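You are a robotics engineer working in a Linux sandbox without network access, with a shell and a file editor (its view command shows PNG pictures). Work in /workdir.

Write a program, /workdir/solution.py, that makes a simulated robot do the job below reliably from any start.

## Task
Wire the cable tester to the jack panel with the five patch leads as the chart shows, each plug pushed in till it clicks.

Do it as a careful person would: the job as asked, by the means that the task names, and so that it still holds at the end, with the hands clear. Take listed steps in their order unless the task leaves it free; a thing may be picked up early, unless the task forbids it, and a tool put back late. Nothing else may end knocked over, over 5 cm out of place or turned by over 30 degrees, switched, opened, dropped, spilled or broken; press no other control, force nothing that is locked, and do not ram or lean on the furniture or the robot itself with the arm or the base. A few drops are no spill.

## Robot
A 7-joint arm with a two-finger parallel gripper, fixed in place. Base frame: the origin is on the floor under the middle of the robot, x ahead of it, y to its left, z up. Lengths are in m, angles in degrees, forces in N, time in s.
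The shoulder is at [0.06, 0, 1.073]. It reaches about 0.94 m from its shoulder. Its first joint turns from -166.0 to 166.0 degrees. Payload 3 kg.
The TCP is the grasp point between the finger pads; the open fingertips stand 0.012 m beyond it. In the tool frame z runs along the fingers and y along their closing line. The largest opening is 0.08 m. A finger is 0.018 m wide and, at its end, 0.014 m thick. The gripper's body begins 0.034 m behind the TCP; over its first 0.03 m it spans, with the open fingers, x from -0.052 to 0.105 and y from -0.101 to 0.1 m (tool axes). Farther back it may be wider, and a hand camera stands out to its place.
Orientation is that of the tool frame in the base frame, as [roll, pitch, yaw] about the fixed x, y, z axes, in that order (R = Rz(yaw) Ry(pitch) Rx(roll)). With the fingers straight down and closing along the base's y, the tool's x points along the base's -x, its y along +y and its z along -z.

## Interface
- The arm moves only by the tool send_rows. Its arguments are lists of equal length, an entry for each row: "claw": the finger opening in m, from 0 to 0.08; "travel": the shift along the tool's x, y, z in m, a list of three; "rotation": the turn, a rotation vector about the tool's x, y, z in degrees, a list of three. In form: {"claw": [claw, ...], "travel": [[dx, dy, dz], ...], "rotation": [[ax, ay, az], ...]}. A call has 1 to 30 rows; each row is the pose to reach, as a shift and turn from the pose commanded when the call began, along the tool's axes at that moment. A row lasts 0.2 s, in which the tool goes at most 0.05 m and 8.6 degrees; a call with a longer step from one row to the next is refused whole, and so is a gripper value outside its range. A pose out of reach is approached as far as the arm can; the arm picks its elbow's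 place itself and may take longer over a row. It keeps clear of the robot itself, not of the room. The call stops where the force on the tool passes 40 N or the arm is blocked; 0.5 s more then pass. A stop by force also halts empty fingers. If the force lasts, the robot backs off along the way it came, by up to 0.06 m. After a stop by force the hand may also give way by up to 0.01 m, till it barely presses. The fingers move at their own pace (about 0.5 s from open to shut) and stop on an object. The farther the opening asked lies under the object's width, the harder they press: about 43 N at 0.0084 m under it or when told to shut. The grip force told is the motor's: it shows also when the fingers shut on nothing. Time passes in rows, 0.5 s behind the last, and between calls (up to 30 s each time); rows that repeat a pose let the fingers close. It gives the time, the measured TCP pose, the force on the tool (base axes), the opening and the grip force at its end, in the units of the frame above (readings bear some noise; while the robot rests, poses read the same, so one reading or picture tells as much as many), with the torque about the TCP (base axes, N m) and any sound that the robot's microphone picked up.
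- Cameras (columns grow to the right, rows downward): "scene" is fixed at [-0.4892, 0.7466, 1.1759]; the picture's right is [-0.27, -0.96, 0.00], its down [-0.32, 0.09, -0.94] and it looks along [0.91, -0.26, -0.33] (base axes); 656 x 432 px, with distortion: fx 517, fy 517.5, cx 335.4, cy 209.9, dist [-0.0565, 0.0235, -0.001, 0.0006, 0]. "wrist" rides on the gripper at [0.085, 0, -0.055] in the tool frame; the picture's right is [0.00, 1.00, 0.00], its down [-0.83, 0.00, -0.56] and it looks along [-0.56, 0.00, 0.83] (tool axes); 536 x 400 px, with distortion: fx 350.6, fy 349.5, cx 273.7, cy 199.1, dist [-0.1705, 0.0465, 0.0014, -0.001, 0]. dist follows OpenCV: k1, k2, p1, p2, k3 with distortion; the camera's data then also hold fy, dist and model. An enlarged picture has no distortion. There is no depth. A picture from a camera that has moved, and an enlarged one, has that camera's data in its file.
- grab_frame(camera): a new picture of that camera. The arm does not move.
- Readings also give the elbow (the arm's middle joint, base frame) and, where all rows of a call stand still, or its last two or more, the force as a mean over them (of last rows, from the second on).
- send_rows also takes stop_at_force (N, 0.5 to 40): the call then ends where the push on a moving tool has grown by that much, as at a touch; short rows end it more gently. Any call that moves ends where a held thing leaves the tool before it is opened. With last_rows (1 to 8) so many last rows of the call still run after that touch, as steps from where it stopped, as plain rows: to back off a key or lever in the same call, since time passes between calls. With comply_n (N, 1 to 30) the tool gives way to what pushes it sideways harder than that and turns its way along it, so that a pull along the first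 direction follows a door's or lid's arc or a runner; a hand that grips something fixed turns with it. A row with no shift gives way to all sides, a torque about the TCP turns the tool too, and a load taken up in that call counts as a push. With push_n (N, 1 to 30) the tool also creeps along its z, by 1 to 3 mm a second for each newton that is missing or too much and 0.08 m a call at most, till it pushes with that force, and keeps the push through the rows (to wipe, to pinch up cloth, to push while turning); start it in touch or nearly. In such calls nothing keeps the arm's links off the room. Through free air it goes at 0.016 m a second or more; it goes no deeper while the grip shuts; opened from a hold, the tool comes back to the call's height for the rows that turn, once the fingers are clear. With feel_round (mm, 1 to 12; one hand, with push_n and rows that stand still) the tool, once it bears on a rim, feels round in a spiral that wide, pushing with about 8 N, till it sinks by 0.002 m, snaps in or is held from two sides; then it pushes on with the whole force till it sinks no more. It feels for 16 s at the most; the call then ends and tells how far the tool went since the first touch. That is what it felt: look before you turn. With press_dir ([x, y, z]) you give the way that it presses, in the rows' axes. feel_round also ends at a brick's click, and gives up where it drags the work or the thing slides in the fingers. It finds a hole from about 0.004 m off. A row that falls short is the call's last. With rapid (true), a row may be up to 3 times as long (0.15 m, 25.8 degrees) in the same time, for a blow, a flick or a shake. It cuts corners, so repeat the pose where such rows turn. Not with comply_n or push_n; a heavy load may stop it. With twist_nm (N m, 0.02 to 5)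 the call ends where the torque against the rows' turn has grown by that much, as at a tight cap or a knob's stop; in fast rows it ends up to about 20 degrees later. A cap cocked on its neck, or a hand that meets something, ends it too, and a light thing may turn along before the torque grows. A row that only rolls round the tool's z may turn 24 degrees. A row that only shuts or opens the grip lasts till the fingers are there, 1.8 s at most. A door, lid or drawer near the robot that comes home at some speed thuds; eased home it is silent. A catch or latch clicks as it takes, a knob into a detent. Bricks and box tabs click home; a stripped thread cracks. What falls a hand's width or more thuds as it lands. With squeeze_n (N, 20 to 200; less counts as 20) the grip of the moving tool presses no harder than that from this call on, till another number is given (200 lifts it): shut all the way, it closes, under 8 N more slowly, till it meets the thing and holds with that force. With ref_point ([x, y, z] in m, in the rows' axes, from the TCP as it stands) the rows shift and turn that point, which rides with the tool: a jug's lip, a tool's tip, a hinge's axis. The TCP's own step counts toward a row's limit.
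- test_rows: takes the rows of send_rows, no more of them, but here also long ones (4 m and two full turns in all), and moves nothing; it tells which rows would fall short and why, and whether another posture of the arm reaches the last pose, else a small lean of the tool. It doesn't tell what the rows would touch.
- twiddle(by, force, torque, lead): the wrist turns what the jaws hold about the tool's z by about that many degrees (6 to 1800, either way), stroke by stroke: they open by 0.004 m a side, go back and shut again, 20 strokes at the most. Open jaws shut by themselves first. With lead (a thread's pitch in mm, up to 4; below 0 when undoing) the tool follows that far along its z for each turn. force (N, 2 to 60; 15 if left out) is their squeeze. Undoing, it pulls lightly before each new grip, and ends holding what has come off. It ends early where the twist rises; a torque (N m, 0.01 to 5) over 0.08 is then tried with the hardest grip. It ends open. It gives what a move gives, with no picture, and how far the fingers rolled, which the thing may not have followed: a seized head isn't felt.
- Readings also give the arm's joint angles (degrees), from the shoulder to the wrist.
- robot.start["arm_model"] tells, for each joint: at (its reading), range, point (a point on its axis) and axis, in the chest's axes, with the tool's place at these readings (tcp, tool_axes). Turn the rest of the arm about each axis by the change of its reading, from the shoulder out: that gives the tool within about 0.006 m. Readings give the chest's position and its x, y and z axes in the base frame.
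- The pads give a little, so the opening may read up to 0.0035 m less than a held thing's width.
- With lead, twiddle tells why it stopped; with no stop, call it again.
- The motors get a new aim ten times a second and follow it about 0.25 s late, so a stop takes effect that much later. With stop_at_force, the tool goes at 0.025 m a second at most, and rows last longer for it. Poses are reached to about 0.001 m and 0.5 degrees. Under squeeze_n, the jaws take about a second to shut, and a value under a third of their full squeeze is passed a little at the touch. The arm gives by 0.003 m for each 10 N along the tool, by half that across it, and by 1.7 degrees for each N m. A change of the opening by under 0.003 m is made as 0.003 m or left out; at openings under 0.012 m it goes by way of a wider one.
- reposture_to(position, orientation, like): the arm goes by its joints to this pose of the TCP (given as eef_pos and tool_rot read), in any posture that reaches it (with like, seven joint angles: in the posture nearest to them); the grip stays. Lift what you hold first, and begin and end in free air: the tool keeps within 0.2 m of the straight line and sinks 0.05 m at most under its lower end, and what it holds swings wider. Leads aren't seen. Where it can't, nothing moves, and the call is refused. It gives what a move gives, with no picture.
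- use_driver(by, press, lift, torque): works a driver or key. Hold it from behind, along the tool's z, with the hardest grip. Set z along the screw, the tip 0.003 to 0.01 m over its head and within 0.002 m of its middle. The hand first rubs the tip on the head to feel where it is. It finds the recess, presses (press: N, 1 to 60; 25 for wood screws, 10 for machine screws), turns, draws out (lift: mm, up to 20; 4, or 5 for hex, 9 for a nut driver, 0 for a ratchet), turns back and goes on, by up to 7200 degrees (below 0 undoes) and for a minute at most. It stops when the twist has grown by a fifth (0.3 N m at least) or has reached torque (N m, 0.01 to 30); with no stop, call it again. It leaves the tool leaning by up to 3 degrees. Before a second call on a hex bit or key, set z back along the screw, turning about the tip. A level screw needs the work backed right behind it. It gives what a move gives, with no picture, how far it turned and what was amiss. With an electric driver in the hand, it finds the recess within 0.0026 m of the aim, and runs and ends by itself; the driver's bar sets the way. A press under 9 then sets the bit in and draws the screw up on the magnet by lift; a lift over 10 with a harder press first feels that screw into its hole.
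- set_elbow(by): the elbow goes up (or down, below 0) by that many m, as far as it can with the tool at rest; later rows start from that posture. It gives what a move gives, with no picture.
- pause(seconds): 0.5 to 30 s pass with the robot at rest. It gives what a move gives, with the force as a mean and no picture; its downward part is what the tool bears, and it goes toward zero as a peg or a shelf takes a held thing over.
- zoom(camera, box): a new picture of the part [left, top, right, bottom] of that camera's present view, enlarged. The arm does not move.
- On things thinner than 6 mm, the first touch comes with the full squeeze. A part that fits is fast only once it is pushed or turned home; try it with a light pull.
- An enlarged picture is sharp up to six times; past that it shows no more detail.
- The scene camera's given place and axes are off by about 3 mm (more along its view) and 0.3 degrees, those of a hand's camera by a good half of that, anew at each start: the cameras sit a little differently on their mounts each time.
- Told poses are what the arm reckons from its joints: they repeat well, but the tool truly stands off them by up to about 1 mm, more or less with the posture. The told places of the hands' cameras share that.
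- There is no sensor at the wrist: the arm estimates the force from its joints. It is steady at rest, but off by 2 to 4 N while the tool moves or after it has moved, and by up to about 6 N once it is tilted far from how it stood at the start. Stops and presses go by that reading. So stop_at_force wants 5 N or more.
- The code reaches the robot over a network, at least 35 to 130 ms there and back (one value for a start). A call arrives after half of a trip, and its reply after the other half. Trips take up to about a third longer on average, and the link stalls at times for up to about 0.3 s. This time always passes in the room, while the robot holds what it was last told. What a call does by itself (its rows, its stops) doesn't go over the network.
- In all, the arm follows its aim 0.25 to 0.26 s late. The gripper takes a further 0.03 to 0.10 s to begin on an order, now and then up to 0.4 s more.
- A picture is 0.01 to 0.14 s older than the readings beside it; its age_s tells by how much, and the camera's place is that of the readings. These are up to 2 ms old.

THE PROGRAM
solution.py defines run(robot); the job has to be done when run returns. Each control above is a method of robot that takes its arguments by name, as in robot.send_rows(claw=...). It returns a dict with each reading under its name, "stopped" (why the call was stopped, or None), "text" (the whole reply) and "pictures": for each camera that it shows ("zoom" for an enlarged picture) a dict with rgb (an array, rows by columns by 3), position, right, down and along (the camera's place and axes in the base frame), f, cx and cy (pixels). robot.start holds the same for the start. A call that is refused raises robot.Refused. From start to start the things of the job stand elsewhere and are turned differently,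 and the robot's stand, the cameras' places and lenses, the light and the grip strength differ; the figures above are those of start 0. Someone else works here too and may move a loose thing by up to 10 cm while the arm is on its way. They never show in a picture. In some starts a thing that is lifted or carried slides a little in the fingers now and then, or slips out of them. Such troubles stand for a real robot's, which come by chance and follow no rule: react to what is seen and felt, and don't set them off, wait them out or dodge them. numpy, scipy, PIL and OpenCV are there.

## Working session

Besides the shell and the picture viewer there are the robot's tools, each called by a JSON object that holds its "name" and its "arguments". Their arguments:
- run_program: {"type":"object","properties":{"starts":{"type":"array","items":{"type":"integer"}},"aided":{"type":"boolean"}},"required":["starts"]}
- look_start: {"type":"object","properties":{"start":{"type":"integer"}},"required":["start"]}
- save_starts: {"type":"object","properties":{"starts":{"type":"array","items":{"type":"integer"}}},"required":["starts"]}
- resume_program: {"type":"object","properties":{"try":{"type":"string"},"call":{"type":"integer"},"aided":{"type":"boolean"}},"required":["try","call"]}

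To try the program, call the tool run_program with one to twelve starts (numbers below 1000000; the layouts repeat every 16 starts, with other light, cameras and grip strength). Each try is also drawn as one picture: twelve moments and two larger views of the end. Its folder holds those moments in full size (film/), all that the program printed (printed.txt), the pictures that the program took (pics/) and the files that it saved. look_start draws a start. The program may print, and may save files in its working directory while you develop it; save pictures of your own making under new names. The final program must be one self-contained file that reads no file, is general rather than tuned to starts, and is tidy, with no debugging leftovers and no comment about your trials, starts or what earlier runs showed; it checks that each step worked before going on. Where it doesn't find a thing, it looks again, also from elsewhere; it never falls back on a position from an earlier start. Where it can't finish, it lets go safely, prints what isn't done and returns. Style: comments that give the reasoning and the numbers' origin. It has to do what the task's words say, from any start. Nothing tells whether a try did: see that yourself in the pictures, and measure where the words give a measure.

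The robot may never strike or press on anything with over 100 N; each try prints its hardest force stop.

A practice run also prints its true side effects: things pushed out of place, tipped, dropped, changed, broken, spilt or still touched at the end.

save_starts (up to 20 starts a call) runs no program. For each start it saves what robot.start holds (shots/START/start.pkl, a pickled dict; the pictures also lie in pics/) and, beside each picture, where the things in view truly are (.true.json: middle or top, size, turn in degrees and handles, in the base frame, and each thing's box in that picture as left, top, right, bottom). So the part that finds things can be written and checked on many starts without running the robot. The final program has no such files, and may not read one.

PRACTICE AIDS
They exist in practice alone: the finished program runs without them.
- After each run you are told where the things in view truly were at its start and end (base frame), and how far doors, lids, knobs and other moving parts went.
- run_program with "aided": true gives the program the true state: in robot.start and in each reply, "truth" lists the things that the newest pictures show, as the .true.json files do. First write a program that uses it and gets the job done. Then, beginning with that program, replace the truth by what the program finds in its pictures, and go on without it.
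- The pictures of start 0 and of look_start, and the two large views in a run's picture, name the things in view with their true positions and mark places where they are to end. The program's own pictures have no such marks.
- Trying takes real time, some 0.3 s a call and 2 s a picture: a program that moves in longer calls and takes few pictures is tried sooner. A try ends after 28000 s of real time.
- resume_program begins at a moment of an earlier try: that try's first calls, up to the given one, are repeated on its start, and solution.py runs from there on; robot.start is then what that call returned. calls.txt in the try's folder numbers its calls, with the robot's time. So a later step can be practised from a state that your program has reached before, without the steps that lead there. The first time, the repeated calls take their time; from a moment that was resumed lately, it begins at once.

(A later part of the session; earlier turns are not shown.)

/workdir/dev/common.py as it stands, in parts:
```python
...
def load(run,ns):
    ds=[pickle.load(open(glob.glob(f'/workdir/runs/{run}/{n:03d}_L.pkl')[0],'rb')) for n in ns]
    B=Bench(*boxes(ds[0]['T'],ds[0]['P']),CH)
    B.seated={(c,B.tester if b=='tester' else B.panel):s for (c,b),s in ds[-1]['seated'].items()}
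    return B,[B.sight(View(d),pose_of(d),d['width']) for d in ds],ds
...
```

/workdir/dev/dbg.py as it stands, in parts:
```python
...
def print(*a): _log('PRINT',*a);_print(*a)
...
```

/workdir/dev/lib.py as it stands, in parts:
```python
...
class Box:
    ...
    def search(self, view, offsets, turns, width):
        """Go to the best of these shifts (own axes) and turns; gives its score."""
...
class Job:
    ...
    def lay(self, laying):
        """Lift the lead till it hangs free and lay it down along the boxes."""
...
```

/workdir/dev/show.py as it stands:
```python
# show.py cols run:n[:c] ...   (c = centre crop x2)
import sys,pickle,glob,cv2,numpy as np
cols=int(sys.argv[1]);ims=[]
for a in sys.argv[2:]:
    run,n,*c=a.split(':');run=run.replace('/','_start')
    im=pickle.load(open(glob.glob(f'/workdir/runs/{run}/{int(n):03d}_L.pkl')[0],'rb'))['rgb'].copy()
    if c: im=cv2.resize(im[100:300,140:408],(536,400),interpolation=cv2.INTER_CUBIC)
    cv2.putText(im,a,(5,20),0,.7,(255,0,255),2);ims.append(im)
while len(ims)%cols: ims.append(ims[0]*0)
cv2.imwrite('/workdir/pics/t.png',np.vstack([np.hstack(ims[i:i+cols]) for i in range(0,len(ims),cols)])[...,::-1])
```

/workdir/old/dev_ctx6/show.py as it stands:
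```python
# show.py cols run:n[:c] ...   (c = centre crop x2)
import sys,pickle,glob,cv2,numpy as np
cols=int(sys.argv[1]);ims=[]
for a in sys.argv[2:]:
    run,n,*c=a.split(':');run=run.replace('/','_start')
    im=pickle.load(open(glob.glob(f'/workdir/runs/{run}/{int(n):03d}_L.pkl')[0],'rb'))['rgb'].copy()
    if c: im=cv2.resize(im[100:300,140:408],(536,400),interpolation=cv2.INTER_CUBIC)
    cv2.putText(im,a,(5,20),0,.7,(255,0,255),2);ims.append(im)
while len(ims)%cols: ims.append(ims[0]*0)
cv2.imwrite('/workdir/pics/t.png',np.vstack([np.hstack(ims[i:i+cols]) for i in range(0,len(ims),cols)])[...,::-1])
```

{"name": "run_program", "arguments": {"starts": [48,57,59,60,61,63,49,52], "aided": true}}

```text
start 48: the program ran to its end; ended at 4401 s after 1432 calls; force stops 0; side effects: lt yellow lead a on the floor; lt yellow lead b on the floor; picture: runs/025_start48/film.png
truly, at the start (base frame, m): red patch lead middle [0.281, 0.787, 0.743]; red patch plug middle [0.161, 0.729, 0.746], turned 104.0 degrees; red patch plug middle [0.148, 0.784, 0.746], turned 104.0 degrees; yellow patch lead middle [0.3, 0.542, 0.796]; yellow patch plug middle [0.228, 0.47, 0.747], turned 127.0 degrees; yellow patch plug middle [0.195, 0.514, 0.747], turned 127.0 degrees; white patch lead middle [0.272, 0.456, 0.743]; white patch plug middle [0.353, 0.428, 0.746], turned -118.0 degrees; white patch plug middle [0.327, 0.378, 0.746], turned -118.0 degrees; blue patch lead middle [0.58, 0.277, 0.744]; blue patch plug middle [0.523, 0.228, 0.746], turned 172.0 degrees; blue patch plug middle [0.468, 0.235, 0.746], turned 172.0 degrees; grey patch lead middle [0.681, 0.231, 0.743]; grey patch plug middle [0.635, 0.121, 0.746], turned 165.0 degrees;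 grey patch plug middle [0.581, 0.136, 0.746], turned 165.0 degrees
truly, at the end (base frame, m): red patch lead middle [0.369, 0.379, 0.772]; red patch plug middle [0.547, 0.326, 0.785], turned -45.0 degrees; red patch plug middle [0.311, 0.562, 0.785], turned -45.0 degrees; yellow patch lead middle [0.502, 0.126, 0.012]; yellow patch plug middle [0.637, -0.055, 0.011], turned 42.0 degrees; white patch lead middle [0.315, 0.422, 0.757]; white patch plug middle [0.336, 0.537, 0.785], turned -44.0 degrees; white patch plug middle [0.445, 0.428, 0.785], turned -45.0 degrees; blue patch lead middle [0.419, 0.352, 0.78]; blue patch plug middle [0.572, 0.301, 0.785], turned -45.0 degrees; blue patch plug middle [0.362, 0.511, 0.785], turned -44.0 degrees; grey patch lead middle [0.368, 0.351, 0.759]; grey patch plug middle [0.496, 0.377, 0.785], turned -45.0 degrees; grey patch plug middle [0.387, 0.486, 0.785], turned -45.0 degrees
sight that could be taken.
Trying again, as no lead is in sight that could be taken.
Trying again, as no lead is in sight that could be taken.
Trying again, as no lead is in sight that could be taken.
Trying again, as no lead is in sight that could be taken.
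Trying again, as no lead is in sight that could be taken.
Trying again, as no lead is in sight that could be taken.
Trying again, as no lead is in sight that could be taken.
Trying again, as no lead is in sight that could be taken.
Trying again, as no lead is in sight that could be taken.
Trying again, as no lead is in sight that could be taken.
Trying again, as no lead is in sight that could be taken.
Trying again, as no lead is in sight that could be taken.
Trying again, as no lead is in sight that could be taken.
Trying again, as no lead is in sight that could be taken.
Trying again, as no lead is in sight that could be taken.
Trying again, as no lead is in sight that could be taken.
Trying again, as no lead is in sight that could be taken.
Trying again, as no lead is in sight that could be taken.
Trying again, as no lead is in sight that could be taken.
Trying again, as no lead is in sight that could be taken.
Trying again, as no lead is in sight that could be taken.
Trying again, as no lead is in sight that could be taken.
Trying again, as no lead is in sight that could be taken.
Trying again, as no lead is in sight that could be taken.
Trying again, as no lead is in sight that could be taken.
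Trying again, as no lead is in sight that could be taken.
Trying again, as no lead is in sight that could be taken.
Trying again, as no lead is in sight that could be taken.
Trying again, as no lead is in sight that could be taken.
Trying again, as no lead is in sight that could be taken.
Trying again, as no lead is in sight that could be taken.
Trying again, as no lead is in sight that could be taken.
Trying again, as no lead is in sight that could be taken.
Trying again, as no lead is in sight that could be taken.
Trying again, as no lead is in sight that could be taken.
Trying again, as no lead is in sight that could be taken.
Trying again, as no lead is in sight that could be taken.
Trying again, as no lead is in sight that could be taken.
Trying again, as no lead is in sight that could be taken.
Trying again, as no lead is in sight that could be taken.
Trying again, as no lead is in sight that could be taken.
Not done: the yellow lead is not in the tester.
Not done: the yellow lead is not in the panel.

start 57: the program ran to its end; ended at 941 s after 434 calls; force stops 0; side effects: none; picture: runs/025_start57/film.png
truly, at the start (base frame, m): red patch lead middle [0.567, 0.293, 0.743]; red patch plug middle [0.436, 0.326, 0.746], turned 64.0 degrees; red patch plug middle [0.463, 0.374, 0.746], turned 64.0 degrees; yellow patch lead middle [0.641, 0.198, 0.743]; yellow patch plug middle [0.509, 0.175, 0.746], turned 89.0 degrees; yellow patch plug middle [0.512, 0.232, 0.746], turned 84.0 degrees; white patch lead middle [0.379, -0.045, 0.743]; white patch plug middle [0.425, -0.17, 0.746], turned -172.0 degrees; white patch plug middle [0.37, -0.178, 0.746], turned -172.0 degrees; blue patch lead middle [0.563, -0.353, 0.743]; blue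 patch plug middle [0.462, -0.324, 0.746], turned 93.0 degrees; blue patch plug middle [0.458, -0.268, 0.746], turned 93.0 degrees; grey patch lead middle [0.635, -0.479, 0.743]; grey patch plug middle [0.506, -0.513, 0.746], turned 93.0 degrees; grey patch plug middle [0.503, -0.457, 0.746], turned 93.0 degrees
truly, at the end (base frame, m): red patch lead middle [0.442, -0.09, 0.77]; red patch plug middle [0.517, -0.256, 0.785], turned -91.0 degrees; red patch plug middle [0.517, 0.078, 0.785], turned -90.0 degrees; yellow patch lead middle [0.408, -0.016, 0.764]; yellow patch plug middle [0.517, 0.114, 0.785], turned -90.0 degrees; yellow patch plug middle [0.517, -0.148, 0.785], turned -91.0 degrees; white patch lead middle [0.396, -0.037, 0.756]; white patch plug middle [0.517, 0.042, 0.785], turned -90.0 degrees; white patch plug middle [0.517, -0.112, 0.785], turned -90.0 degrees; blue patch lead middle [0.42, -0.135, 0.781]; blue patch plug middle [0.517, -0.292, 0.785], turned 89.0 degrees; blue patch plug middle [0.517, 0.006, 0.785], turned -90.0 degrees; grey patch lead middle [0.396, -0.107, 0.758]; grey patch plug middle [0.517, -0.03, 0.785], turned -89.0 degrees; grey patch plug middle [0.517, -0.184, 0.785], turned -91.0 degrees
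Trying again, as the blue plug lies on its side.
All five leads are wired as the chart shows.

start 59: the program ran to its end; ended at 1192 s after 564 calls; force stops 0; side effects: none; picture: runs/025_start59/film.png
truly, at the start (base frame, m): red patch lead middle [0.624, 0.246, 0.744]; red patch plug middle [0.493, 0.214, 0.747], turned 95.0 degrees; red patch plug middle [0.495, 0.269, 0.746], turned 92.0 degrees; yellow patch lead middle [0.63, 0.208, 0.745]; yellow patch plug middle [0.539, 0.118, 0.746], turned 119.0 degrees; yellow patch plug middle [0.504, 0.155, 0.746], turned 124.0 degrees; white patch lead middle [0.558, -0.052, 0.743]; white patch plug middle [0.56, -0.186, 0.746], turned 169.0 degrees; white patch plug middle [0.505, -0.175, 0.746], turned 169.0 degrees; blue patch lead middle [0.632, -0.338, 0.744]; blue patch plug middle [0.532, -0.322, 0.746], turned 104.0 degrees; blue patch plug middle [0.518, -0.267, 0.746], turned 104.0 degrees; grey patch lead middle [0.653, -0.438, 0.743]; grey patch plug middle [0.525, -0.473, 0.746], turned 94.0 degrees; grey patch plug middle [0.522, -0.418, 0.746], turned 94.0 degrees
truly, at the end (base frame, m): red patch lead middle [0.536, -0.087, 0.772]; red patch plug middle [0.617, -0.256, 0.785], turned -91.0 degrees; red patch plug middle [0.617, 0.078, 0.785], turned -90.0 degrees; yellow patch lead middle [0.523, -0.016, 0.765]; yellow patch plug middle [0.617, -0.148, 0.785], turned 91.0 degrees; yellow patch plug middle [0.617, 0.114, 0.785], turned 91.0 degrees; white patch lead middle [0.509, -0.034, 0.757]; white patch plug middle [0.617, -0.111, 0.785], turned -92.0 degrees; white patch plug middle [0.617, 0.041, 0.785], turned -89.0 degrees; blue patch lead middle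 [0.535, -0.145, 0.776]; blue patch plug middle [0.617, -0.292, 0.785], turned -91.0 degrees; blue patch plug middle [0.617, 0.006, 0.785], turned -90.0 degrees; grey patch lead middle [0.51, -0.108, 0.759]; grey patch plug middle [0.617, -0.184, 0.785], turned -91.0 degrees; grey patch plug middle [0.617, -0.03, 0.785], turned -89.0 degrees
Trying again, as the blue plug did not click into the tester.
Trying again, as the blue plug is not straight in the fingers.
Trying again, as the yellow plug slipped out of the fingers.
Trying again, as the yellow plug is not straight in the fingers.
All five leads are wired as the chart shows.

start 60: the program ran to its end; ended at 5181 s after 1608 calls; force stops 0; side effects: none; picture: runs/025_start60/film.png
truly, at the start (base frame, m): red patch lead middle [0.264, 0.462, 0.743]; red patch plug middle [0.171, 0.367, 0.746], turned 124.0 degrees; red patch plug middle [0.14, 0.413, 0.746], turned 123.0 degrees; yellow patch lead middle [0.37, 0.394, 0.811]; yellow patch plug middle [0.341, 0.312, 0.747], turned 133.0 degrees; yellow patch plug middle [0.303, 0.353, 0.748], turned 133.0 degrees; white patch lead middle [0.396, 0.23, 0.743]; white patch plug middle [0.512, 0.156, 0.746], turned -154.0 degrees; white patch plug middle [0.462, 0.131, 0.746], turned -154.0 degrees; blue patch lead middle [0.724, 0.062, 0.743]; blue patch plug middle [0.657, -0.051, 0.746], turned 141.0 degrees; blue patch plug middle [0.614, -0.016, 0.746], turned 141.0 degrees; grey patch lead middle [0.848, -0.069, 0.743]; grey patch plug middle [0.748, -0.158, 0.746], turned 120.0 degrees; grey patch plug middle [0.721, -0.109, 0.746], turned 120.0 degrees
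truly, at the end (base frame, m): red patch lead middle [0.438, 0.172, 0.766]; red patch plug middle [0.381, 0.35, 0.785], turned -47.0 degrees; red patch plug middle [0.617, 0.114, 0.785], turned -46.0 degrees; yellow patch lead middle [0.22, 0.243, 0.523]; yellow patch plug middle [0.245, 0.236, 0.303], turned -22.0 degrees; yellow patch plug middle [0.231, 0.235, 0.757], turned 101.0 degrees; white patch lead middle [0.362, 0.206, 0.763]; white patch plug middle [0.516, 0.216, 0.785], turned -46.0 degrees; white patch plug middle [0.407, 0.325, 0.784], turned 135.0 degrees; blue patch lead middle [0.463, 0.123, 0.767]; blue patch plug middle [0.433, 0.299, 0.785], turned -43.0 degrees; blue patch plug middle [0.643, 0.089, 0.785], turned -46.0 degrees; grey patch lead middle [0.432, 0.127, 0.758]; grey patch plug middle [0.458, 0.274, 0.785], turned -45.0 degrees; grey patch plug middle [0.567, 0.165, 0.785], turned -45.0 degrees
sight that could be taken.
Trying again, as no lead is in sight that could be taken.
Trying again, as no lead is in sight that could be taken.
Trying again, as no lead is in sight that could be taken.
Trying again, as no lead is in sight that could be taken.
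Trying again, as no lead is in sight that could be taken.
Trying again, as no lead is in sight that could be taken.
Trying again, as no lead is in sight that could be taken.
Trying again, as no lead is in sight that could be taken.
Trying again, as no lead is in sight that could be taken.
Trying again, as no lead is in sight that could be taken.
Trying again, as no lead is in sight that could be taken.
Trying again, as no lead is in sight that could be taken.
Trying again, as no lead is in sight that could be taken.
Trying again, as no lead is in sight that could be taken.
Trying again, as no lead is in sight that could be taken.
Trying again, as no lead is in sight that could be taken.
Trying again, as no lead is in sight that could be taken.
Trying again, as no lead is in sight that could be taken.
Trying again, as no lead is in sight that could be taken.
Trying again, as no lead is in sight that could be taken.
Trying again, as no lead is in sight that could be taken.
Trying again, as no lead is in sight that could be taken.
Trying again, as no lead is in sight that could be taken.
Trying again, as no lead is in sight that could be taken.
Trying again, as no lead is in sight that could be taken.
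Trying again, as no lead is in sight that could be taken.
Trying again, as no lead is in sight that could be taken.
Trying again, as no lead is in sight that could be taken.
Trying again, as no lead is in sight that could be taken.
Trying again, as no lead is in sight that could be taken.
Trying again, as no lead is in sight that could be taken.
Trying again, as no lead is in sight that could be taken.
Trying again, as no lead is in sight that could be taken.
Trying again, as no lead is in sight that could be taken.
Trying again, as no lead is in sight that could be taken.
Trying again, as no lead is in sight that could be taken.
Trying again, as no lead is in sight that could be taken.
Trying again, as no lead is in sight that could be taken.
Trying again, as no lead is in sight that could be taken.
Trying again, as no lead is in sight that could be taken.
Trying again, as no lead is in sight that could be taken.
Not done: the yellow lead is not in the tester.
Not done: the yellow lead is not in the panel.

start 61: the program ran to its end; ended at 1378 s after 520 calls; force stops 0; side effects: none; picture: runs/025_start61/film.png
truly, at the start (base frame, m): red patch lead middle [0.224, 0.561, 0.743]; red patch plug middle [0.148, 0.453, 0.746], turned 136.0 degrees; red patch plug middle [0.115, 0.485, 0.746], turned 133.0 degrees; yellow patch lead middle [0.317, 0.565, 0.744]; yellow patch plug middle [0.275, 0.435, 0.746], turned 156.0 degrees; yellow patch plug middle [0.264, 0.456, 0.746], turned 169.0 degrees; white patch lead middle [0.327, 0.233, 0.743]; white patch plug middle [0.435, 0.154, 0.746], turned -138.0 degrees; white patch plug middle [0.394, 0.117, 0.746], turned -138.0 degrees; blue patch lead middle [0.634, 0.073, 0.744];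 blue patch plug middle [0.582, 0.033, 0.746], turned 175.0 degrees; blue patch plug middle [0.526, 0.038, 0.746], turned 175.0 degrees; grey patch lead middle [0.88, 0.114, 0.743]; grey patch plug middle [0.889, -0.019, 0.746], turned 172.0 degrees; grey patch plug middle [0.834, -0.011, 0.746], turned 172.0 degrees
truly, at the end (base frame, m): red patch lead middle [0.441, 0.17, 0.767]; red patch plug middle [0.618, 0.114, 0.785], turned -46.0 degrees; red patch plug middle [0.382, 0.35, 0.785], turned -44.0 degrees; yellow patch lead middle [0.373, 0.202, 0.767]; yellow patch plug middle [0.356, 0.375, 0.785], turned -44.0 degrees; yellow patch plug middle [0.541, 0.19, 0.785], turned -45.0 degrees; white patch lead middle [0.377, 0.183, 0.756]; white patch plug middle [0.407, 0.325, 0.785], turned -44.0 degrees; white patch plug middle [0.516, 0.216, 0.785], turned -46.0 degrees; blue patch lead middle [0.467, 0.14, 0.761]; blue patch plug middle [0.643, 0.089, 0.785], turned 134.0 degrees; blue patch plug middle [0.432, 0.299, 0.785], turned -44.0 degrees; grey patch lead middle [0.425, 0.132, 0.762]; grey patch plug middle [0.458, 0.273, 0.785], turned -44.0 degrees; grey patch plug middle [0.567, 0.165, 0.785], turned -46.0 degrees
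Trying again, as the fingers missed the blue plug.
Trying again, as the blue plug did not click into the panel.
All five leads are wired as the chart shows.

start 63: the program ran to its end; ended at 1057 s after 491 calls; force stops 1, the hardest at 43 N; side effects: none; picture: runs/025_start63/film.png
truly, at the start (base frame, m): red patch lead middle [0.254, 0.492, 0.743]; red patch plug middle [0.189, 0.37, 0.746], turned 119.0 degrees; red patch plug middle [0.162, 0.419, 0.746], turned 119.0 degrees; yellow patch lead middle [0.42, 0.514, 0.743]; yellow patch plug middle [0.308, 0.436, 0.746], turned 104.0 degrees; yellow patch plug middle [0.295, 0.49, 0.746], turned 104.0 degrees; white patch lead middle [0.457, 0.243, 0.743]; white patch plug middle [0.548, 0.14, 0.746], turned -165.0 degrees; white patch plug middle [0.494, 0.125, 0.746], turned -165.0 degrees; blue patch lead middle [0.697, 0.07, 0.745]; blue patch plug middle [0.625, 0.047, 0.746], turned 156.0 degrees; blue patch plug middle [0.573, 0.07, 0.746], turned 156.0 degrees; grey patch lead middle [0.763, -0.013, 0.743]; grey patch plug middle [0.67, -0.108, 0.746], turned 124.0 degrees; grey patch plug middle [0.639, -0.062, 0.746], turned 124.0 degrees
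truly, at the end (base frame, m): red patch lead middle [0.446, 0.18, 0.773]; red patch plug middle [0.617, 0.114, 0.785], turned -46.0 degrees; red patch plug middle [0.382, 0.35, 0.785], turned -44.0 degrees; yellow patch lead middle [0.375, 0.202, 0.766]; yellow patch plug middle [0.356, 0.375, 0.785], turned -45.0 degrees; yellow patch plug middle [0.541, 0.191, 0.785], turned -46.0 degrees; white patch lead middle [0.39, 0.173, 0.758]; white patch plug middle [0.407, 0.325, 0.785], turned -45.0 degrees; white patch plug middle [0.516, 0.216, 0.785], turned -45.0 degrees; blue patch lead middle [0.475, 0.158, 0.794]; blue patch plug middle [0.433, 0.299, 0.785], turned -44.0 degrees; blue patch plug middle [0.643, 0.089, 0.785], turned -45.0 degrees; grey patch lead middle [0.454, 0.113, 0.764]; grey patch plug middle [0.458, 0.273, 0.785], turned -43.0 degrees; grey patch plug middle [0.567, 0.164, 0.785], turned -43.0 degrees
Trying again, as the fingers did not get down beside the blue plug.
Trying again, as the blue plug slipped out of the fingers.
Trying again, as the fingers did not get down beside the blue plug.
All five leads are wired as the chart shows.

start 49: the program ran to its end; ended at 780 s after 374 calls; force stops 0; side effects: none; picture: runs/025_start49/film.png
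truly, at the start (base frame, m): red patch lead middle [0.203, 0.663, 0.743]; red patch plug middle [0.15, 0.541, 0.746], turned 145.0 degrees; red patch plug middle [0.104, 0.573, 0.746], turned 145.0 degrees; yellow patch lead middle [0.352, 0.525, 0.766]; yellow patch plug middle [0.263, 0.517, 0.746], turned 122.0 degrees; yellow patch plug middle [0.233, 0.564, 0.746], turned 122.0 degrees; white patch lead middle [0.355, 0.359, 0.743]; white patch plug middle [0.476, 0.304, 0.746], turned -126.0 degrees; white patch plug middle [0.443, 0.259, 0.746], turned -126.0 degrees; blue patch lead middle [0.639, 0.265, 0.743]; blue patch plug middle [0.587, 0.151, 0.746], turned 156.0 degrees; blue patch plug middle [0.536, 0.174, 0.746], turned 156.0 degrees; grey patch lead middle [0.817, 0.199, 0.743]; grey patch plug middle [0.755, 0.081, 0.746], turned 140.0 degrees; grey patch plug middle [0.712, 0.117, 0.746], turned 140.0 degrees
truly, at the end (base frame, m): red patch lead middle [0.364, 0.38, 0.764]; red patch plug middle [0.311, 0.562, 0.785], turned -44.0 degrees; red patch plug middle [0.546, 0.326, 0.785], turned -47.0 degrees; yellow patch lead middle [0.296, 0.431, 0.758]; yellow patch plug middle [0.286, 0.588, 0.785], turned -44.0 degrees; yellow patch plug middle [0.471, 0.403, 0.785], turned -45.0 degrees; white patch lead middle [0.312, 0.407, 0.759]; white patch plug middle [0.445, 0.428, 0.785], turned -46.0 degrees; white patch plug middle [0.336, 0.537, 0.785], turned -44.0 degrees; blue patch lead middle [0.392, 0.338, 0.763]; blue patch plug middle [0.362, 0.511, 0.785], turned -44.0 degrees; blue patch plug middle [0.572, 0.301, 0.785], turned -45.0 degrees; grey patch lead middle [0.356, 0.342, 0.761]; grey patch plug middle [0.387, 0.486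, 0.785], turned -44.0 degrees; grey patch plug middle [0.496, 0.376, 0.786], turned -44.0 degrees
All five leads are wired as the chart shows.

start 52: the program ran to its end; ended at 957 s after 457 calls; force stops 0; side effects: none; picture: runs/025_start52/film.png
truly, at the start (base frame, m): red patch lead middle [0.297, 0.478, 0.743]; red patch plug middle [0.188, 0.401, 0.746], turned 114.0 degrees; red patch plug middle [0.166, 0.452, 0.746], turned 114.0 degrees; yellow patch lead middle [0.309, 0.413, 0.745]; yellow patch plug middle [0.292, 0.279, 0.747], turned 155.0 degrees; yellow patch plug middle [0.241, 0.303, 0.746], turned 155.0 degrees; white patch lead middle [0.342, 0.307, 0.743]; white patch plug middle [0.436, 0.212, 0.746], turned -147.0 degrees; white patch plug middle [0.388, 0.182, 0.746], turned -147.0 degrees; blue patch lead middle [0.758, 0.095, 0.744]; blue patch plug middle [0.712, -0.028, 0.746], turned 145.0 degrees; blue patch plug middle [0.663, 0.0, 0.746], turned 147.0 degrees; grey patch lead middle [0.801, 0.003, 0.744]; grey patch plug middle [0.813, -0.132, 0.746], turned 174.0 degrees; grey patch plug middle [0.758, -0.12, 0.746], turned 173.0 degrees
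truly, at the end (base frame, m): red patch lead middle [0.438, 0.173, 0.77]; red patch plug middle [0.617, 0.114, 0.785], turned -47.0 degrees; red patch plug middle [0.382, 0.35, 0.785], turned -44.0 degrees; yellow patch lead middle [0.394, 0.221, 0.775]; yellow patch plug middle [0.541, 0.191, 0.785], turned -46.0 degrees; yellow patch plug middle [0.356, 0.376, 0.785], turned -44.0 degrees; white patch lead middle [0.445, 0.198, 0.759]; white patch plug middle [0.516, 0.216, 0.785], turned 134.0 degrees; white patch plug middle [0.407, 0.325, 0.785], turned -45.0 degrees; blue patch lead middle [0.463, 0.131, 0.765]; blue patch plug middle [0.643, 0.089, 0.785], turned -45.0 degrees; blue patch plug middle [0.432, 0.299, 0.785], turned -45.0 degrees; grey patch lead middle [0.428, 0.133, 0.756]; grey patch plug middle [0.458, 0.274, 0.785], turned -45.0 degrees; grey patch plug middle [0.567, 0.165, 0.784], turned -45.0 degrees
Trying again, as the fingers did not get down beside the blue plug.
Trying again, as the blue plug is not straight in the fingers.
Trying again, as the fingers did not get down beside the blue plug.
All five leads are wired as the chart shows.
```

```bash
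cd /workdir
for s in 48 60; do echo == $s; python dev/brief.py 025/$s yellow | cut -c1-260 | head -14; grep -n "HEARD" runs/025_start$s/log.txt | cut -c1-150 | head -5; done
```

```text
== 48
c23  y[-126,83]h169 y[-135,27]h173 > #10 t90 top13 180,-25,15,tw-19 w14.0 sd
c284  y[-122,99]h178 y[-131,150]h161 > #55 t90 top18 0,25,0,tw127 w12.4 0,25,0,tw127,roll,20.0 w12.1 0,25,0,tw127,roll,-20.0 w12.0 LP1/0.31 ! is not straight in fingers sd HEARD 
81:[695s #55 c327] HEARD ['heard: thud, thud']
== 60
c22  y[-69,37]h178 y[-64,93]h176 > #10 t95 top16 180,-25,0,tw-12 w13.6 sd short 
c45  y[-69,40]h-169 y[-133,139]h169 > #14 t93 top21 0,25,0,tw148 w18.4 0,25,0,tw148,roll,20.0 !fingers did not get down be
c94  y[-126,147]h141 y[-117,80]h178 > #22 t83 top19 0,25,0,tw122 w12.2 0,25,0,tw122,roll,-20.0 w12.2 LT1/0.28 ! is not straight in fingers sd
```

```bash
cd /workdir && sed -n '70,84p' runs/025_start48/log.txt | cut -c1-190; echo; sed -n '9,36p' runs/025_start60/log.txt | cut -c1-190; python dev/show.py 3 025/60:23 025/60:24 025/60:25
```

```text
[626s #55 c287]  close yellow sc 0.85 moved [ 2.4 -0.3] err [ 1.  -0.4 -2.5] 2 size [0.014, 0.013, 0.051] tilt 90 [0.74, 0.758]
[626s #55 c287]  take yellow 0 25 skew 0  twist 127
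[638s #55 c295]   w 0.0124 F 37.7 dz -0.3 [58,43,20,107,6,49,-138]
[641s #55 c297]  take yellow 0 25 skew 0  twist 127 roll 20.0
[646s #55 c304] STOPPED send_rows ['stop_at_force'] stopped in row 9: the force on the tool changed by as much as was asked; the commanded pose now lies on the row's line, as far alo [-0.4, 
[653s #55 c307]   w 0.0121 F 38.1 dz 0.1 [64,50,17,92,-5,71,-122]
[656s #55 c309]  take yellow 0 25 skew 0  twist 127 roll -20.0
[667s #55 c317]   w 0.012 F 38.3 dz 0.2 [47,42,28,117,23,35,-163]
[667s #55 c317]  lay panel 1.0 0.31
[690s #55 c323] PRINT Trying again, as the yellow plug is not straight in the fingers.
[692s #55 c324]  set down [-127, -320, -24]
[695s #55 c327] HEARD ['heard: thud, thud']
[747s #62 c345] survey 7 seated wT wP gP gT bT bP  | r[2,259]h146 r[32,306]h148
[767s #63 c348]  close red sc 0.92 moved [2.4 0.3] err [0.9 0.2 0.5] -1 size [0.014, 0.013, 0.051] tilt 90 [0.74, 0.753]
[767s #63 c348]  take red 180 -25 skew 0  twist -69

[94s #14 c49]  take yellow 0 25 skew 0  twist 148
[103s #14 c55]   w 0.0184 F 41.3 dz 0.1 [46,24,13,142,10,37,-162]
[106s #14 c57]  take yellow 0 25 skew 0  twist 148 roll 20.0
[110s #14 c62] STOPPED send_rows ['stop_at_force'] stopped in row 6: the force on the tool changed by as much as was asked; the commanded pose now lies on the row's line, as far alo [0.7, 2.
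[111s #14 c62] PRINT Trying again, as the fingers did not get down beside the yellow plug.
[129s #17 c72] survey 3 seated  | r[-150,196]h167 r[-139,251]h167 y[-126,147]h141 y[-117,81]h178 b[-103,-387]h-174 b[-98,-443]h-174 w[-109,-175]h-109 w[-56,-192]h-109 g[-107,-583]h165 g[-92,
[144s #18 c75]  close white sc 0.93 moved [0. 0.] err [-0.8 -0.8  0.5] 0 size [0.014, 0.013, 0.051] tilt 90 [0.74, 0.753]
[144s #18 c75]  take white 180 -25 skew -60  twist 37
[155s #18 c82]   w 0.0136 F 41.2 dz 0.8 [32,29,-9,134,105,17,-133]
[157s #18 c83]  set down [-120, -237, -26]
[172s #21 c94] survey 3 seated  | r[-150,196]h167 r[-139,251]h167 y[-126,147]h141 y[-117,80]h178 b[-103,-387]h-174 b[-98,-443]h-174 w[-134,-221]h-144 w[-128,-248]h-156 g[-92,-529]h165 g[-106
[189s #22 c97]  close yellow sc 0.92 moved [ 0.7 -0.1] err [ 2.9 -0.2 -2.5] 90 size [0.014, 0.013, 0.051] tilt 83 [0.738, 0.759]
[189s #22 c97]  take yellow 0 25 skew 0  twist 122
[199s #22 c104]   w 0.0122 F 41.1 dz 0.2 [57,23,3,144,35,34,-159]
[202s #22 c106]  take yellow 0 25 skew 0  twist 122 roll -20.0
[212s #22 c114]   w 0.0122 F 40.6 dz 0.4 [58,21,0,147,70,34,-199]
[212s #22 c114]  lay tester 1.0 0.28
[236s #22 c121] PRINT Trying again, as the yellow plug is not straight in the fingers.
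[238s #22 c122]  set down [-87, 80, -24]
[294s #29 c143] survey 7 seated  | r[-151,196]h169 r[-139,252]h165 b[-104,-387]h-174 b[-98,-443]h-174 w[-127,-248]h-156 w[-133,-222]h-142 g[-91,-529]h165 g[-106,-583]h165
[324s #30 c148]  close grey sc 0.86 moved [0. 0.] err [-0.9 -1.   0.5] -2 size [0.014, 0.013, 0.051] tilt 90 [0.74, 0.753]
[324s #30 c148]  take grey 0 25 skew -15  twist 202
[334s #30 c155]   w 0.0136 F 41.2 dz 0.2 [-29,71,38,61,-44,86,-183]
[334s #30 c155]  lay panel 1.0 0.28
[348s #30 c159] REFUSED reposture_to it found no way there; nothing moved
[358s #31 c165]   in hand [ 1.  -0.5  0.4] tilt 93 yaw -1 w 0.0136
[358s #31 c166] STOPPED send_rows ['push_n', 'feel_round', 'press_dir'] stopped in row 3: it sank and bears again, or is held from two sides; the commanded pose is now the measured one [0.7,
[363s #31 c166]   push 30 4 True [23.7 -0.2  1.1] [-83,-82,104,135,118,73,-89] 
```

View /workdir/pics/t.png

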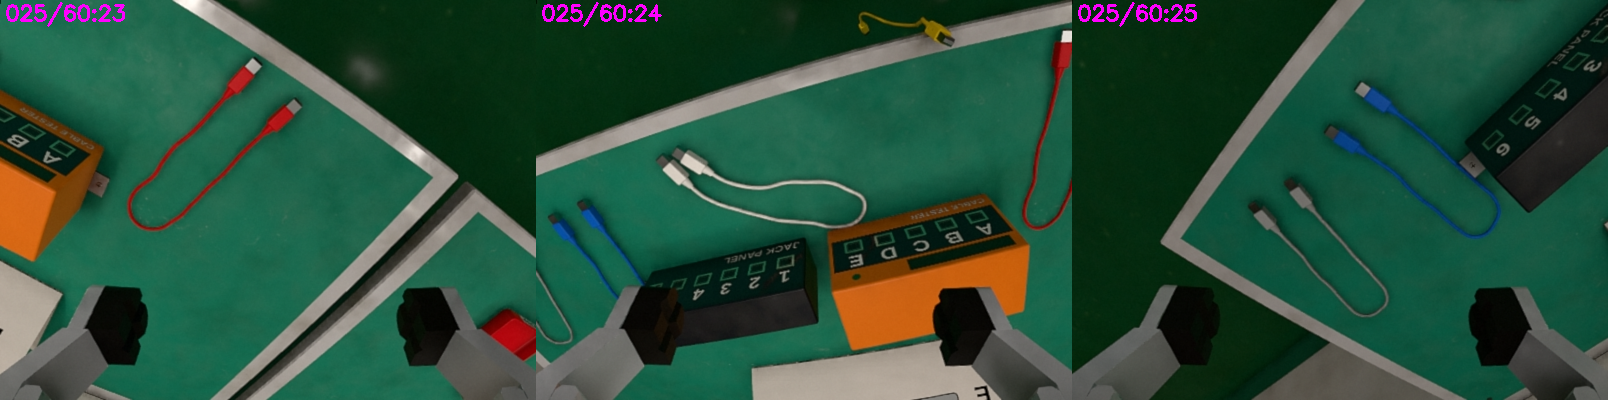

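```bash
cd /workdir
for a in "57 blue" "59 blue" "59 yellow" "61 blue" "61 yellow" "63 blue" "52 blue"; do set -- $a; echo "== $a"; python dev/brief.py 025/$1 $2 | cut -c1-250; done; grep -h -B3 "slipped" runs/02[0-5]*/log.txt | grep -v "survey\|close" | cut -c1-120
```

```text
== 57 blue
c280  b[-71,-309]h-178 b[-69,-365]h-174 > #55 t90 top13 180,-25,0,tw35 w13.7 sd
c305  b[-69,-367]h161 b[-133,-429]h-152 > #59 t90 top13 0,25,0,tw-104 w13.7 LP-1/0.25 ih[,1.9,-0.3,-0.5],t90,y0 pT23.1
c340  bP b[-175,-468]h-66 > #64 t90 top18 0,25,0,tw-11 w12.2 0,25,0,tw-10,roll,20.0 w12.2 0,25,0,tw-11,roll,-20.0 w11.9 ! lies on its side.
c384  bP b[-179,-468]h-69 > UNPLUG HEARD  LT-1 0.28 ih[,1.3,-0.,1.4],t90,y0 pT22.7 short 
c410  bT b[-147,-222]h-101 > #72 t84 top20 0,25,0,tw-73 w13.7 ih[1.4,0.1,2.,],t84,y180 pT23.1
== 59 blue
c147  b[-100,-364]h-165 b[-113,-309]h-169 > #33 t90 top13 180,-25,0,tw49 w13.6 sd
c169  b[-114,-310]h174 b[-140,-425]h-158 > #37 t90 top13 0,25,15,tw-101 w13.6 LT-1/0.22 ih[,0.3,-1.3,-1.5],t112,y0 pF15.9 ih[-0.6,-1.9,-1.6],t111,y0 pF16. ih[-2.1,-1.1,-1.8],t119,y0 pF18.7 ih[-2.,-1.2,-0.9],t105,y0 pF15.3 ! did not click into tester.
c225  b[-145,16]h26 b[-141,-182]h-13 > #45 t88 top16 0,25,0,tw18 w12.1 0,25,0,tw19,roll,20.0 w12.1 0,25,0,tw18,roll,-20.0 w12.1 LT-1/0.28 ! is not straight in fingers sd
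c276  b[-115,-325]h2 b[-87,-241]h8 > #49 t90 top13 0,25,0,tw34 w13.6 LT1/0.34 ih[,0.8,-1.4,0.7],t90,y0 pT23.
c308  bT b[-48,259]h96 > #54 t84 top17 0,25,0,tw64 w13.6 ih[-0.8,-1.,1.6],t86,y1 pT22.4
== 59 yellow
c390  y[-135,110]h-124 y[-109,93]h-114 > #69 t90 top14 180,25,-60,tw-23 w12.1 sd
c411  y[-145,147]h174 y[-120,17]h-137 > #73 t90 top15 0,25,0,tw150 w12.1 0,25,0,tw150,roll,20.0 w12.1 0,25,0,tw151,roll,-20.0 w12.1 LP1/0.28 ! slipped out of fingers.
c454  y[-153,166]h167 y[-118,19]h-137 > #77 t90 top16 0,25,0,tw143 w12.4 0,25,0,tw142,roll,20.0 w12.1 0,25,0,tw143,roll,-20.0 w12.1 LT1/0.28 ! is not straight in fingers sd
c508  y[-148,372]h77 y[-132,18]h-11 > #81 t90 top13 0,25,0,tw33 w13.6 LP-1/0.28 ih[,1.5,-0.9,1.5],t98,y-179 pT23.3
c538  yP y[-148,-454]h-38 > #86 t90 top17 0,25,0,tw7 w13.6 ih[-2.2,-1.6,0.8],t90,y-179 pT25.3
== 61 blue
c81  b[-96,-329]h-139 b[-132,-286]h-139 > #22 t90 top13 0,25,0,tw-102 w13.6 LP1/0.25 ih[,0.6,-0.2,0.8],t93,y0 pT23.7
c113  bP b[-53,-106]h127 > #27 t55 top38 0,25,0,cord,tw22 !fingers missed .
c133  bP b[-32,-99]h118 > UNPLUG HEARD  LT-1 0.28 ih[-0.1,-0.5,1.2],t90,y0 pT23.1 short 
c159  bT b[-139,-223]h-137 > #35 t80 top20 0,25,0,tw-98 w13.9 ih[-0.8,0.1,2.4],t112,y179 pF11.8 ih[-1.6,0.2,3.,],t112,y179 pF12.8 ih[-2.2,-0.2,3.5],t121,y179 pF14.6 ih[-0.7,-0.2,3.1],t106,y180 pF11.7 ! did not click into panel. sd
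c205  bT b[-82,-322]h-52 > #43 t90 top13 0,25,15,tw3 w13.6 ih[-0.2,0.7,-0.2],t90,y-179 pT23.3
== 61 yellow
c439  y[-25,192]h-148 > #99 t90 top13 0,0,0,cord,tw189 w2.8 sd
c464  y[-57,222]h-148 y[-27,172]h-152 > #103 t90 top13 0,25,0,tw186 w13.6 LP1/0.28 ih[,0.7,0.4,-0.1],t92,y0 pT24.6
c494  yP y[-109,74]h62 > #108 t90 top13 0,25,-15,tw39 w13.6 ih[-0.6,-0.,-0.7],t90,y1 pT23.9 short 
== 63 blue
c301  b[-56,-350]h-159 b[-76,-297]h-159 > #58 t90 top13 180,-25,0,tw61 w13.7 sd
c324  b[-71,-303]h169 b[-128,-420]h-146 > #62 t90 top13 0,25,15,tw-83 w13.7 LT-1/0.34 ih[-0.5,0.7,-0.4],t95,y1 pT24.7
c355  bT b[-149,-209]h-26 > #67 t90 top13 0,25,0,tw10 short  !fingers did not get down be short  short 
c373  bT b[-149,-210]h-26 > #71 t90 top13 180,-25,0,tw188 w14.5 sd ! slipped out of fingers. short 
c396  bT b[-142,-255]h-19 > #75 t84 top17 0,25,0,tw17 !fingers did not get down be
c416  bT b[-143,-259]h-23 > #79 t85 top17 0,0,15,tw28 w13.7 sd
c438  bT b[-118,-264]h-26 > UNPLUG HEARD  LT1 0.28 ih[-1.2,0.2,0.4],t90,y0 pT23.6
c463  bT b[-146,200]h-133 > #87 t90 top13 0,25,0,tw198 w13.7 ih[-0.2,-0.1,-0.1],t90,y1 pT24.5
== 52 blue
c166  b[-109,-404]h-167 b[-90,-453]h-154 > #35 t85 top18 0,25,30,tw-71 w12.3 0,25,30,tw-70,roll,20.0 !fingers did not get down be
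c314  b[-110,-404]h-167 b[-90,-459]h-152 > #59 t86 top17 0,25,0,tw-101 w12.3 0,25,0,tw-101,roll,-20.0 w12.3 LT-1/0.28 ! is not straight in fingers sd short  short 
c356  b[-121,60]h15 b[-113,-253]h-53 > #63 t81 top19 0,25,0,cord,tw-15 !fingers did not get down be
c378  b[-122,59]h17 b[-112,-249]h-45 > #67 t84 top17 0,-25,45,tw36 w13.7 sd
c400  b[-135,-261]h-13 b[-178,-40]h15 > #71 t88 top16 0,25,0,tw23 w13.7 LT1/0.28 ih[-0.1,-0.3,0.1],t88,y0 pT25.
c430  bT b[-103,225]h34 > #76 t90 top13 0,25,0,tw7 w13.4 ih[1.4,0.5,0.1],t90,y0 pT23.4
[53s #10 c33]   w 0.0137 F 39.2 rise 1.0
[53s #10 c33]  lay panel 1.0 0.28
[53s #10 c34] STOPPED stopped in row 5: the held thing left the tool; the commanded pose is now the measured one .6, 22.
[54s #10 c34] PRINT Trying again, as the white plug slipped out of the fingers.
--
[704s #63 c341]   w 0.0136 F 41.2 dz -0.1 [-93,37,43,140,-123,27,117]
[704s #63 c342] STOPPED send_rows [] stopped in row 6: the held thing left the tool; the commanded pose is now the measu
[704s #63 c342] HEARD ['heard: thud']
[705s #63 c342] PRINT Trying again, as the blue plug slipped out of the fingers.
--
[949s #73 c443]   w 0.0121 F 37.7 dz 0.8 [4,31,12,128,31,43,-190]
[949s #73 c443]  lay panel 1.0 0.28
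[949s #73 c444] STOPPED send_rows [] stopped in row 5: the held thing left the tool; the commanded pose is now the measu
[950s #73 c444] PRINT Trying again, as the yellow plug slipped out of the fingers.
--
[1269s #105 c472]  take white 0 25 skew 0  twist 94
[1279s #105 c479]   w 0.0136 F 40.5 dz -0.2 [46,17,1,156,68,26,-164]
[1279s #105 c480] STOPPED send_rows [] stopped in row 18: the held thing left the tool; the commanded pose is now the me
[1283s #105 c480] PRINT Trying again, as the white plug slipped out of the fingers.
--
[810s #71 c377]  take blue 180 -25 skew 0  twist 188
[825s #71 c384]   w 0.0145 F 31.9 dz 0.3 [10,26,2,136,-6,43,-181]
[827s #71 c385]  set down [-143, -304, -27]
[828s #71 c386] PRINT Trying again, as the blue plug slipped out of the fingers.
```

```bash
cd /workdir
python - <<'E'
import pickle,glob,re,numpy as np
s=pickle.load(open(glob.glob('shots/*/start.pkl')[0],'rb'))
m=s['arm_model'];print([ (j['range'],np.round(j['point'],3).tolist()) for j in (m['joints'] if isinstance(m,dict) and 'joints' in m else m)] if 1 else m)
for r in sorted(glob.glob('runs/025*')):
    L=open(r+'/log.txt').read().split('\n')
    out=[]
    for i,l in enumerate(L):
        m=re.search(r'short \[(.*?)\] (\S+) (\[.*\])',l)
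        if m: out.append(L[i-1].split('] ',1)[1].split()[0]+':'+re.sub(r'[ .]+',',',m[1]).strip(',')+m[3])
    print(r[-2:],' '.join(out)[:700])
E
```

```text
Traceback (most recent call last):
  File "<stdin>", line 3, in <module>
TypeError: string indices must be integers, not 'str'
```

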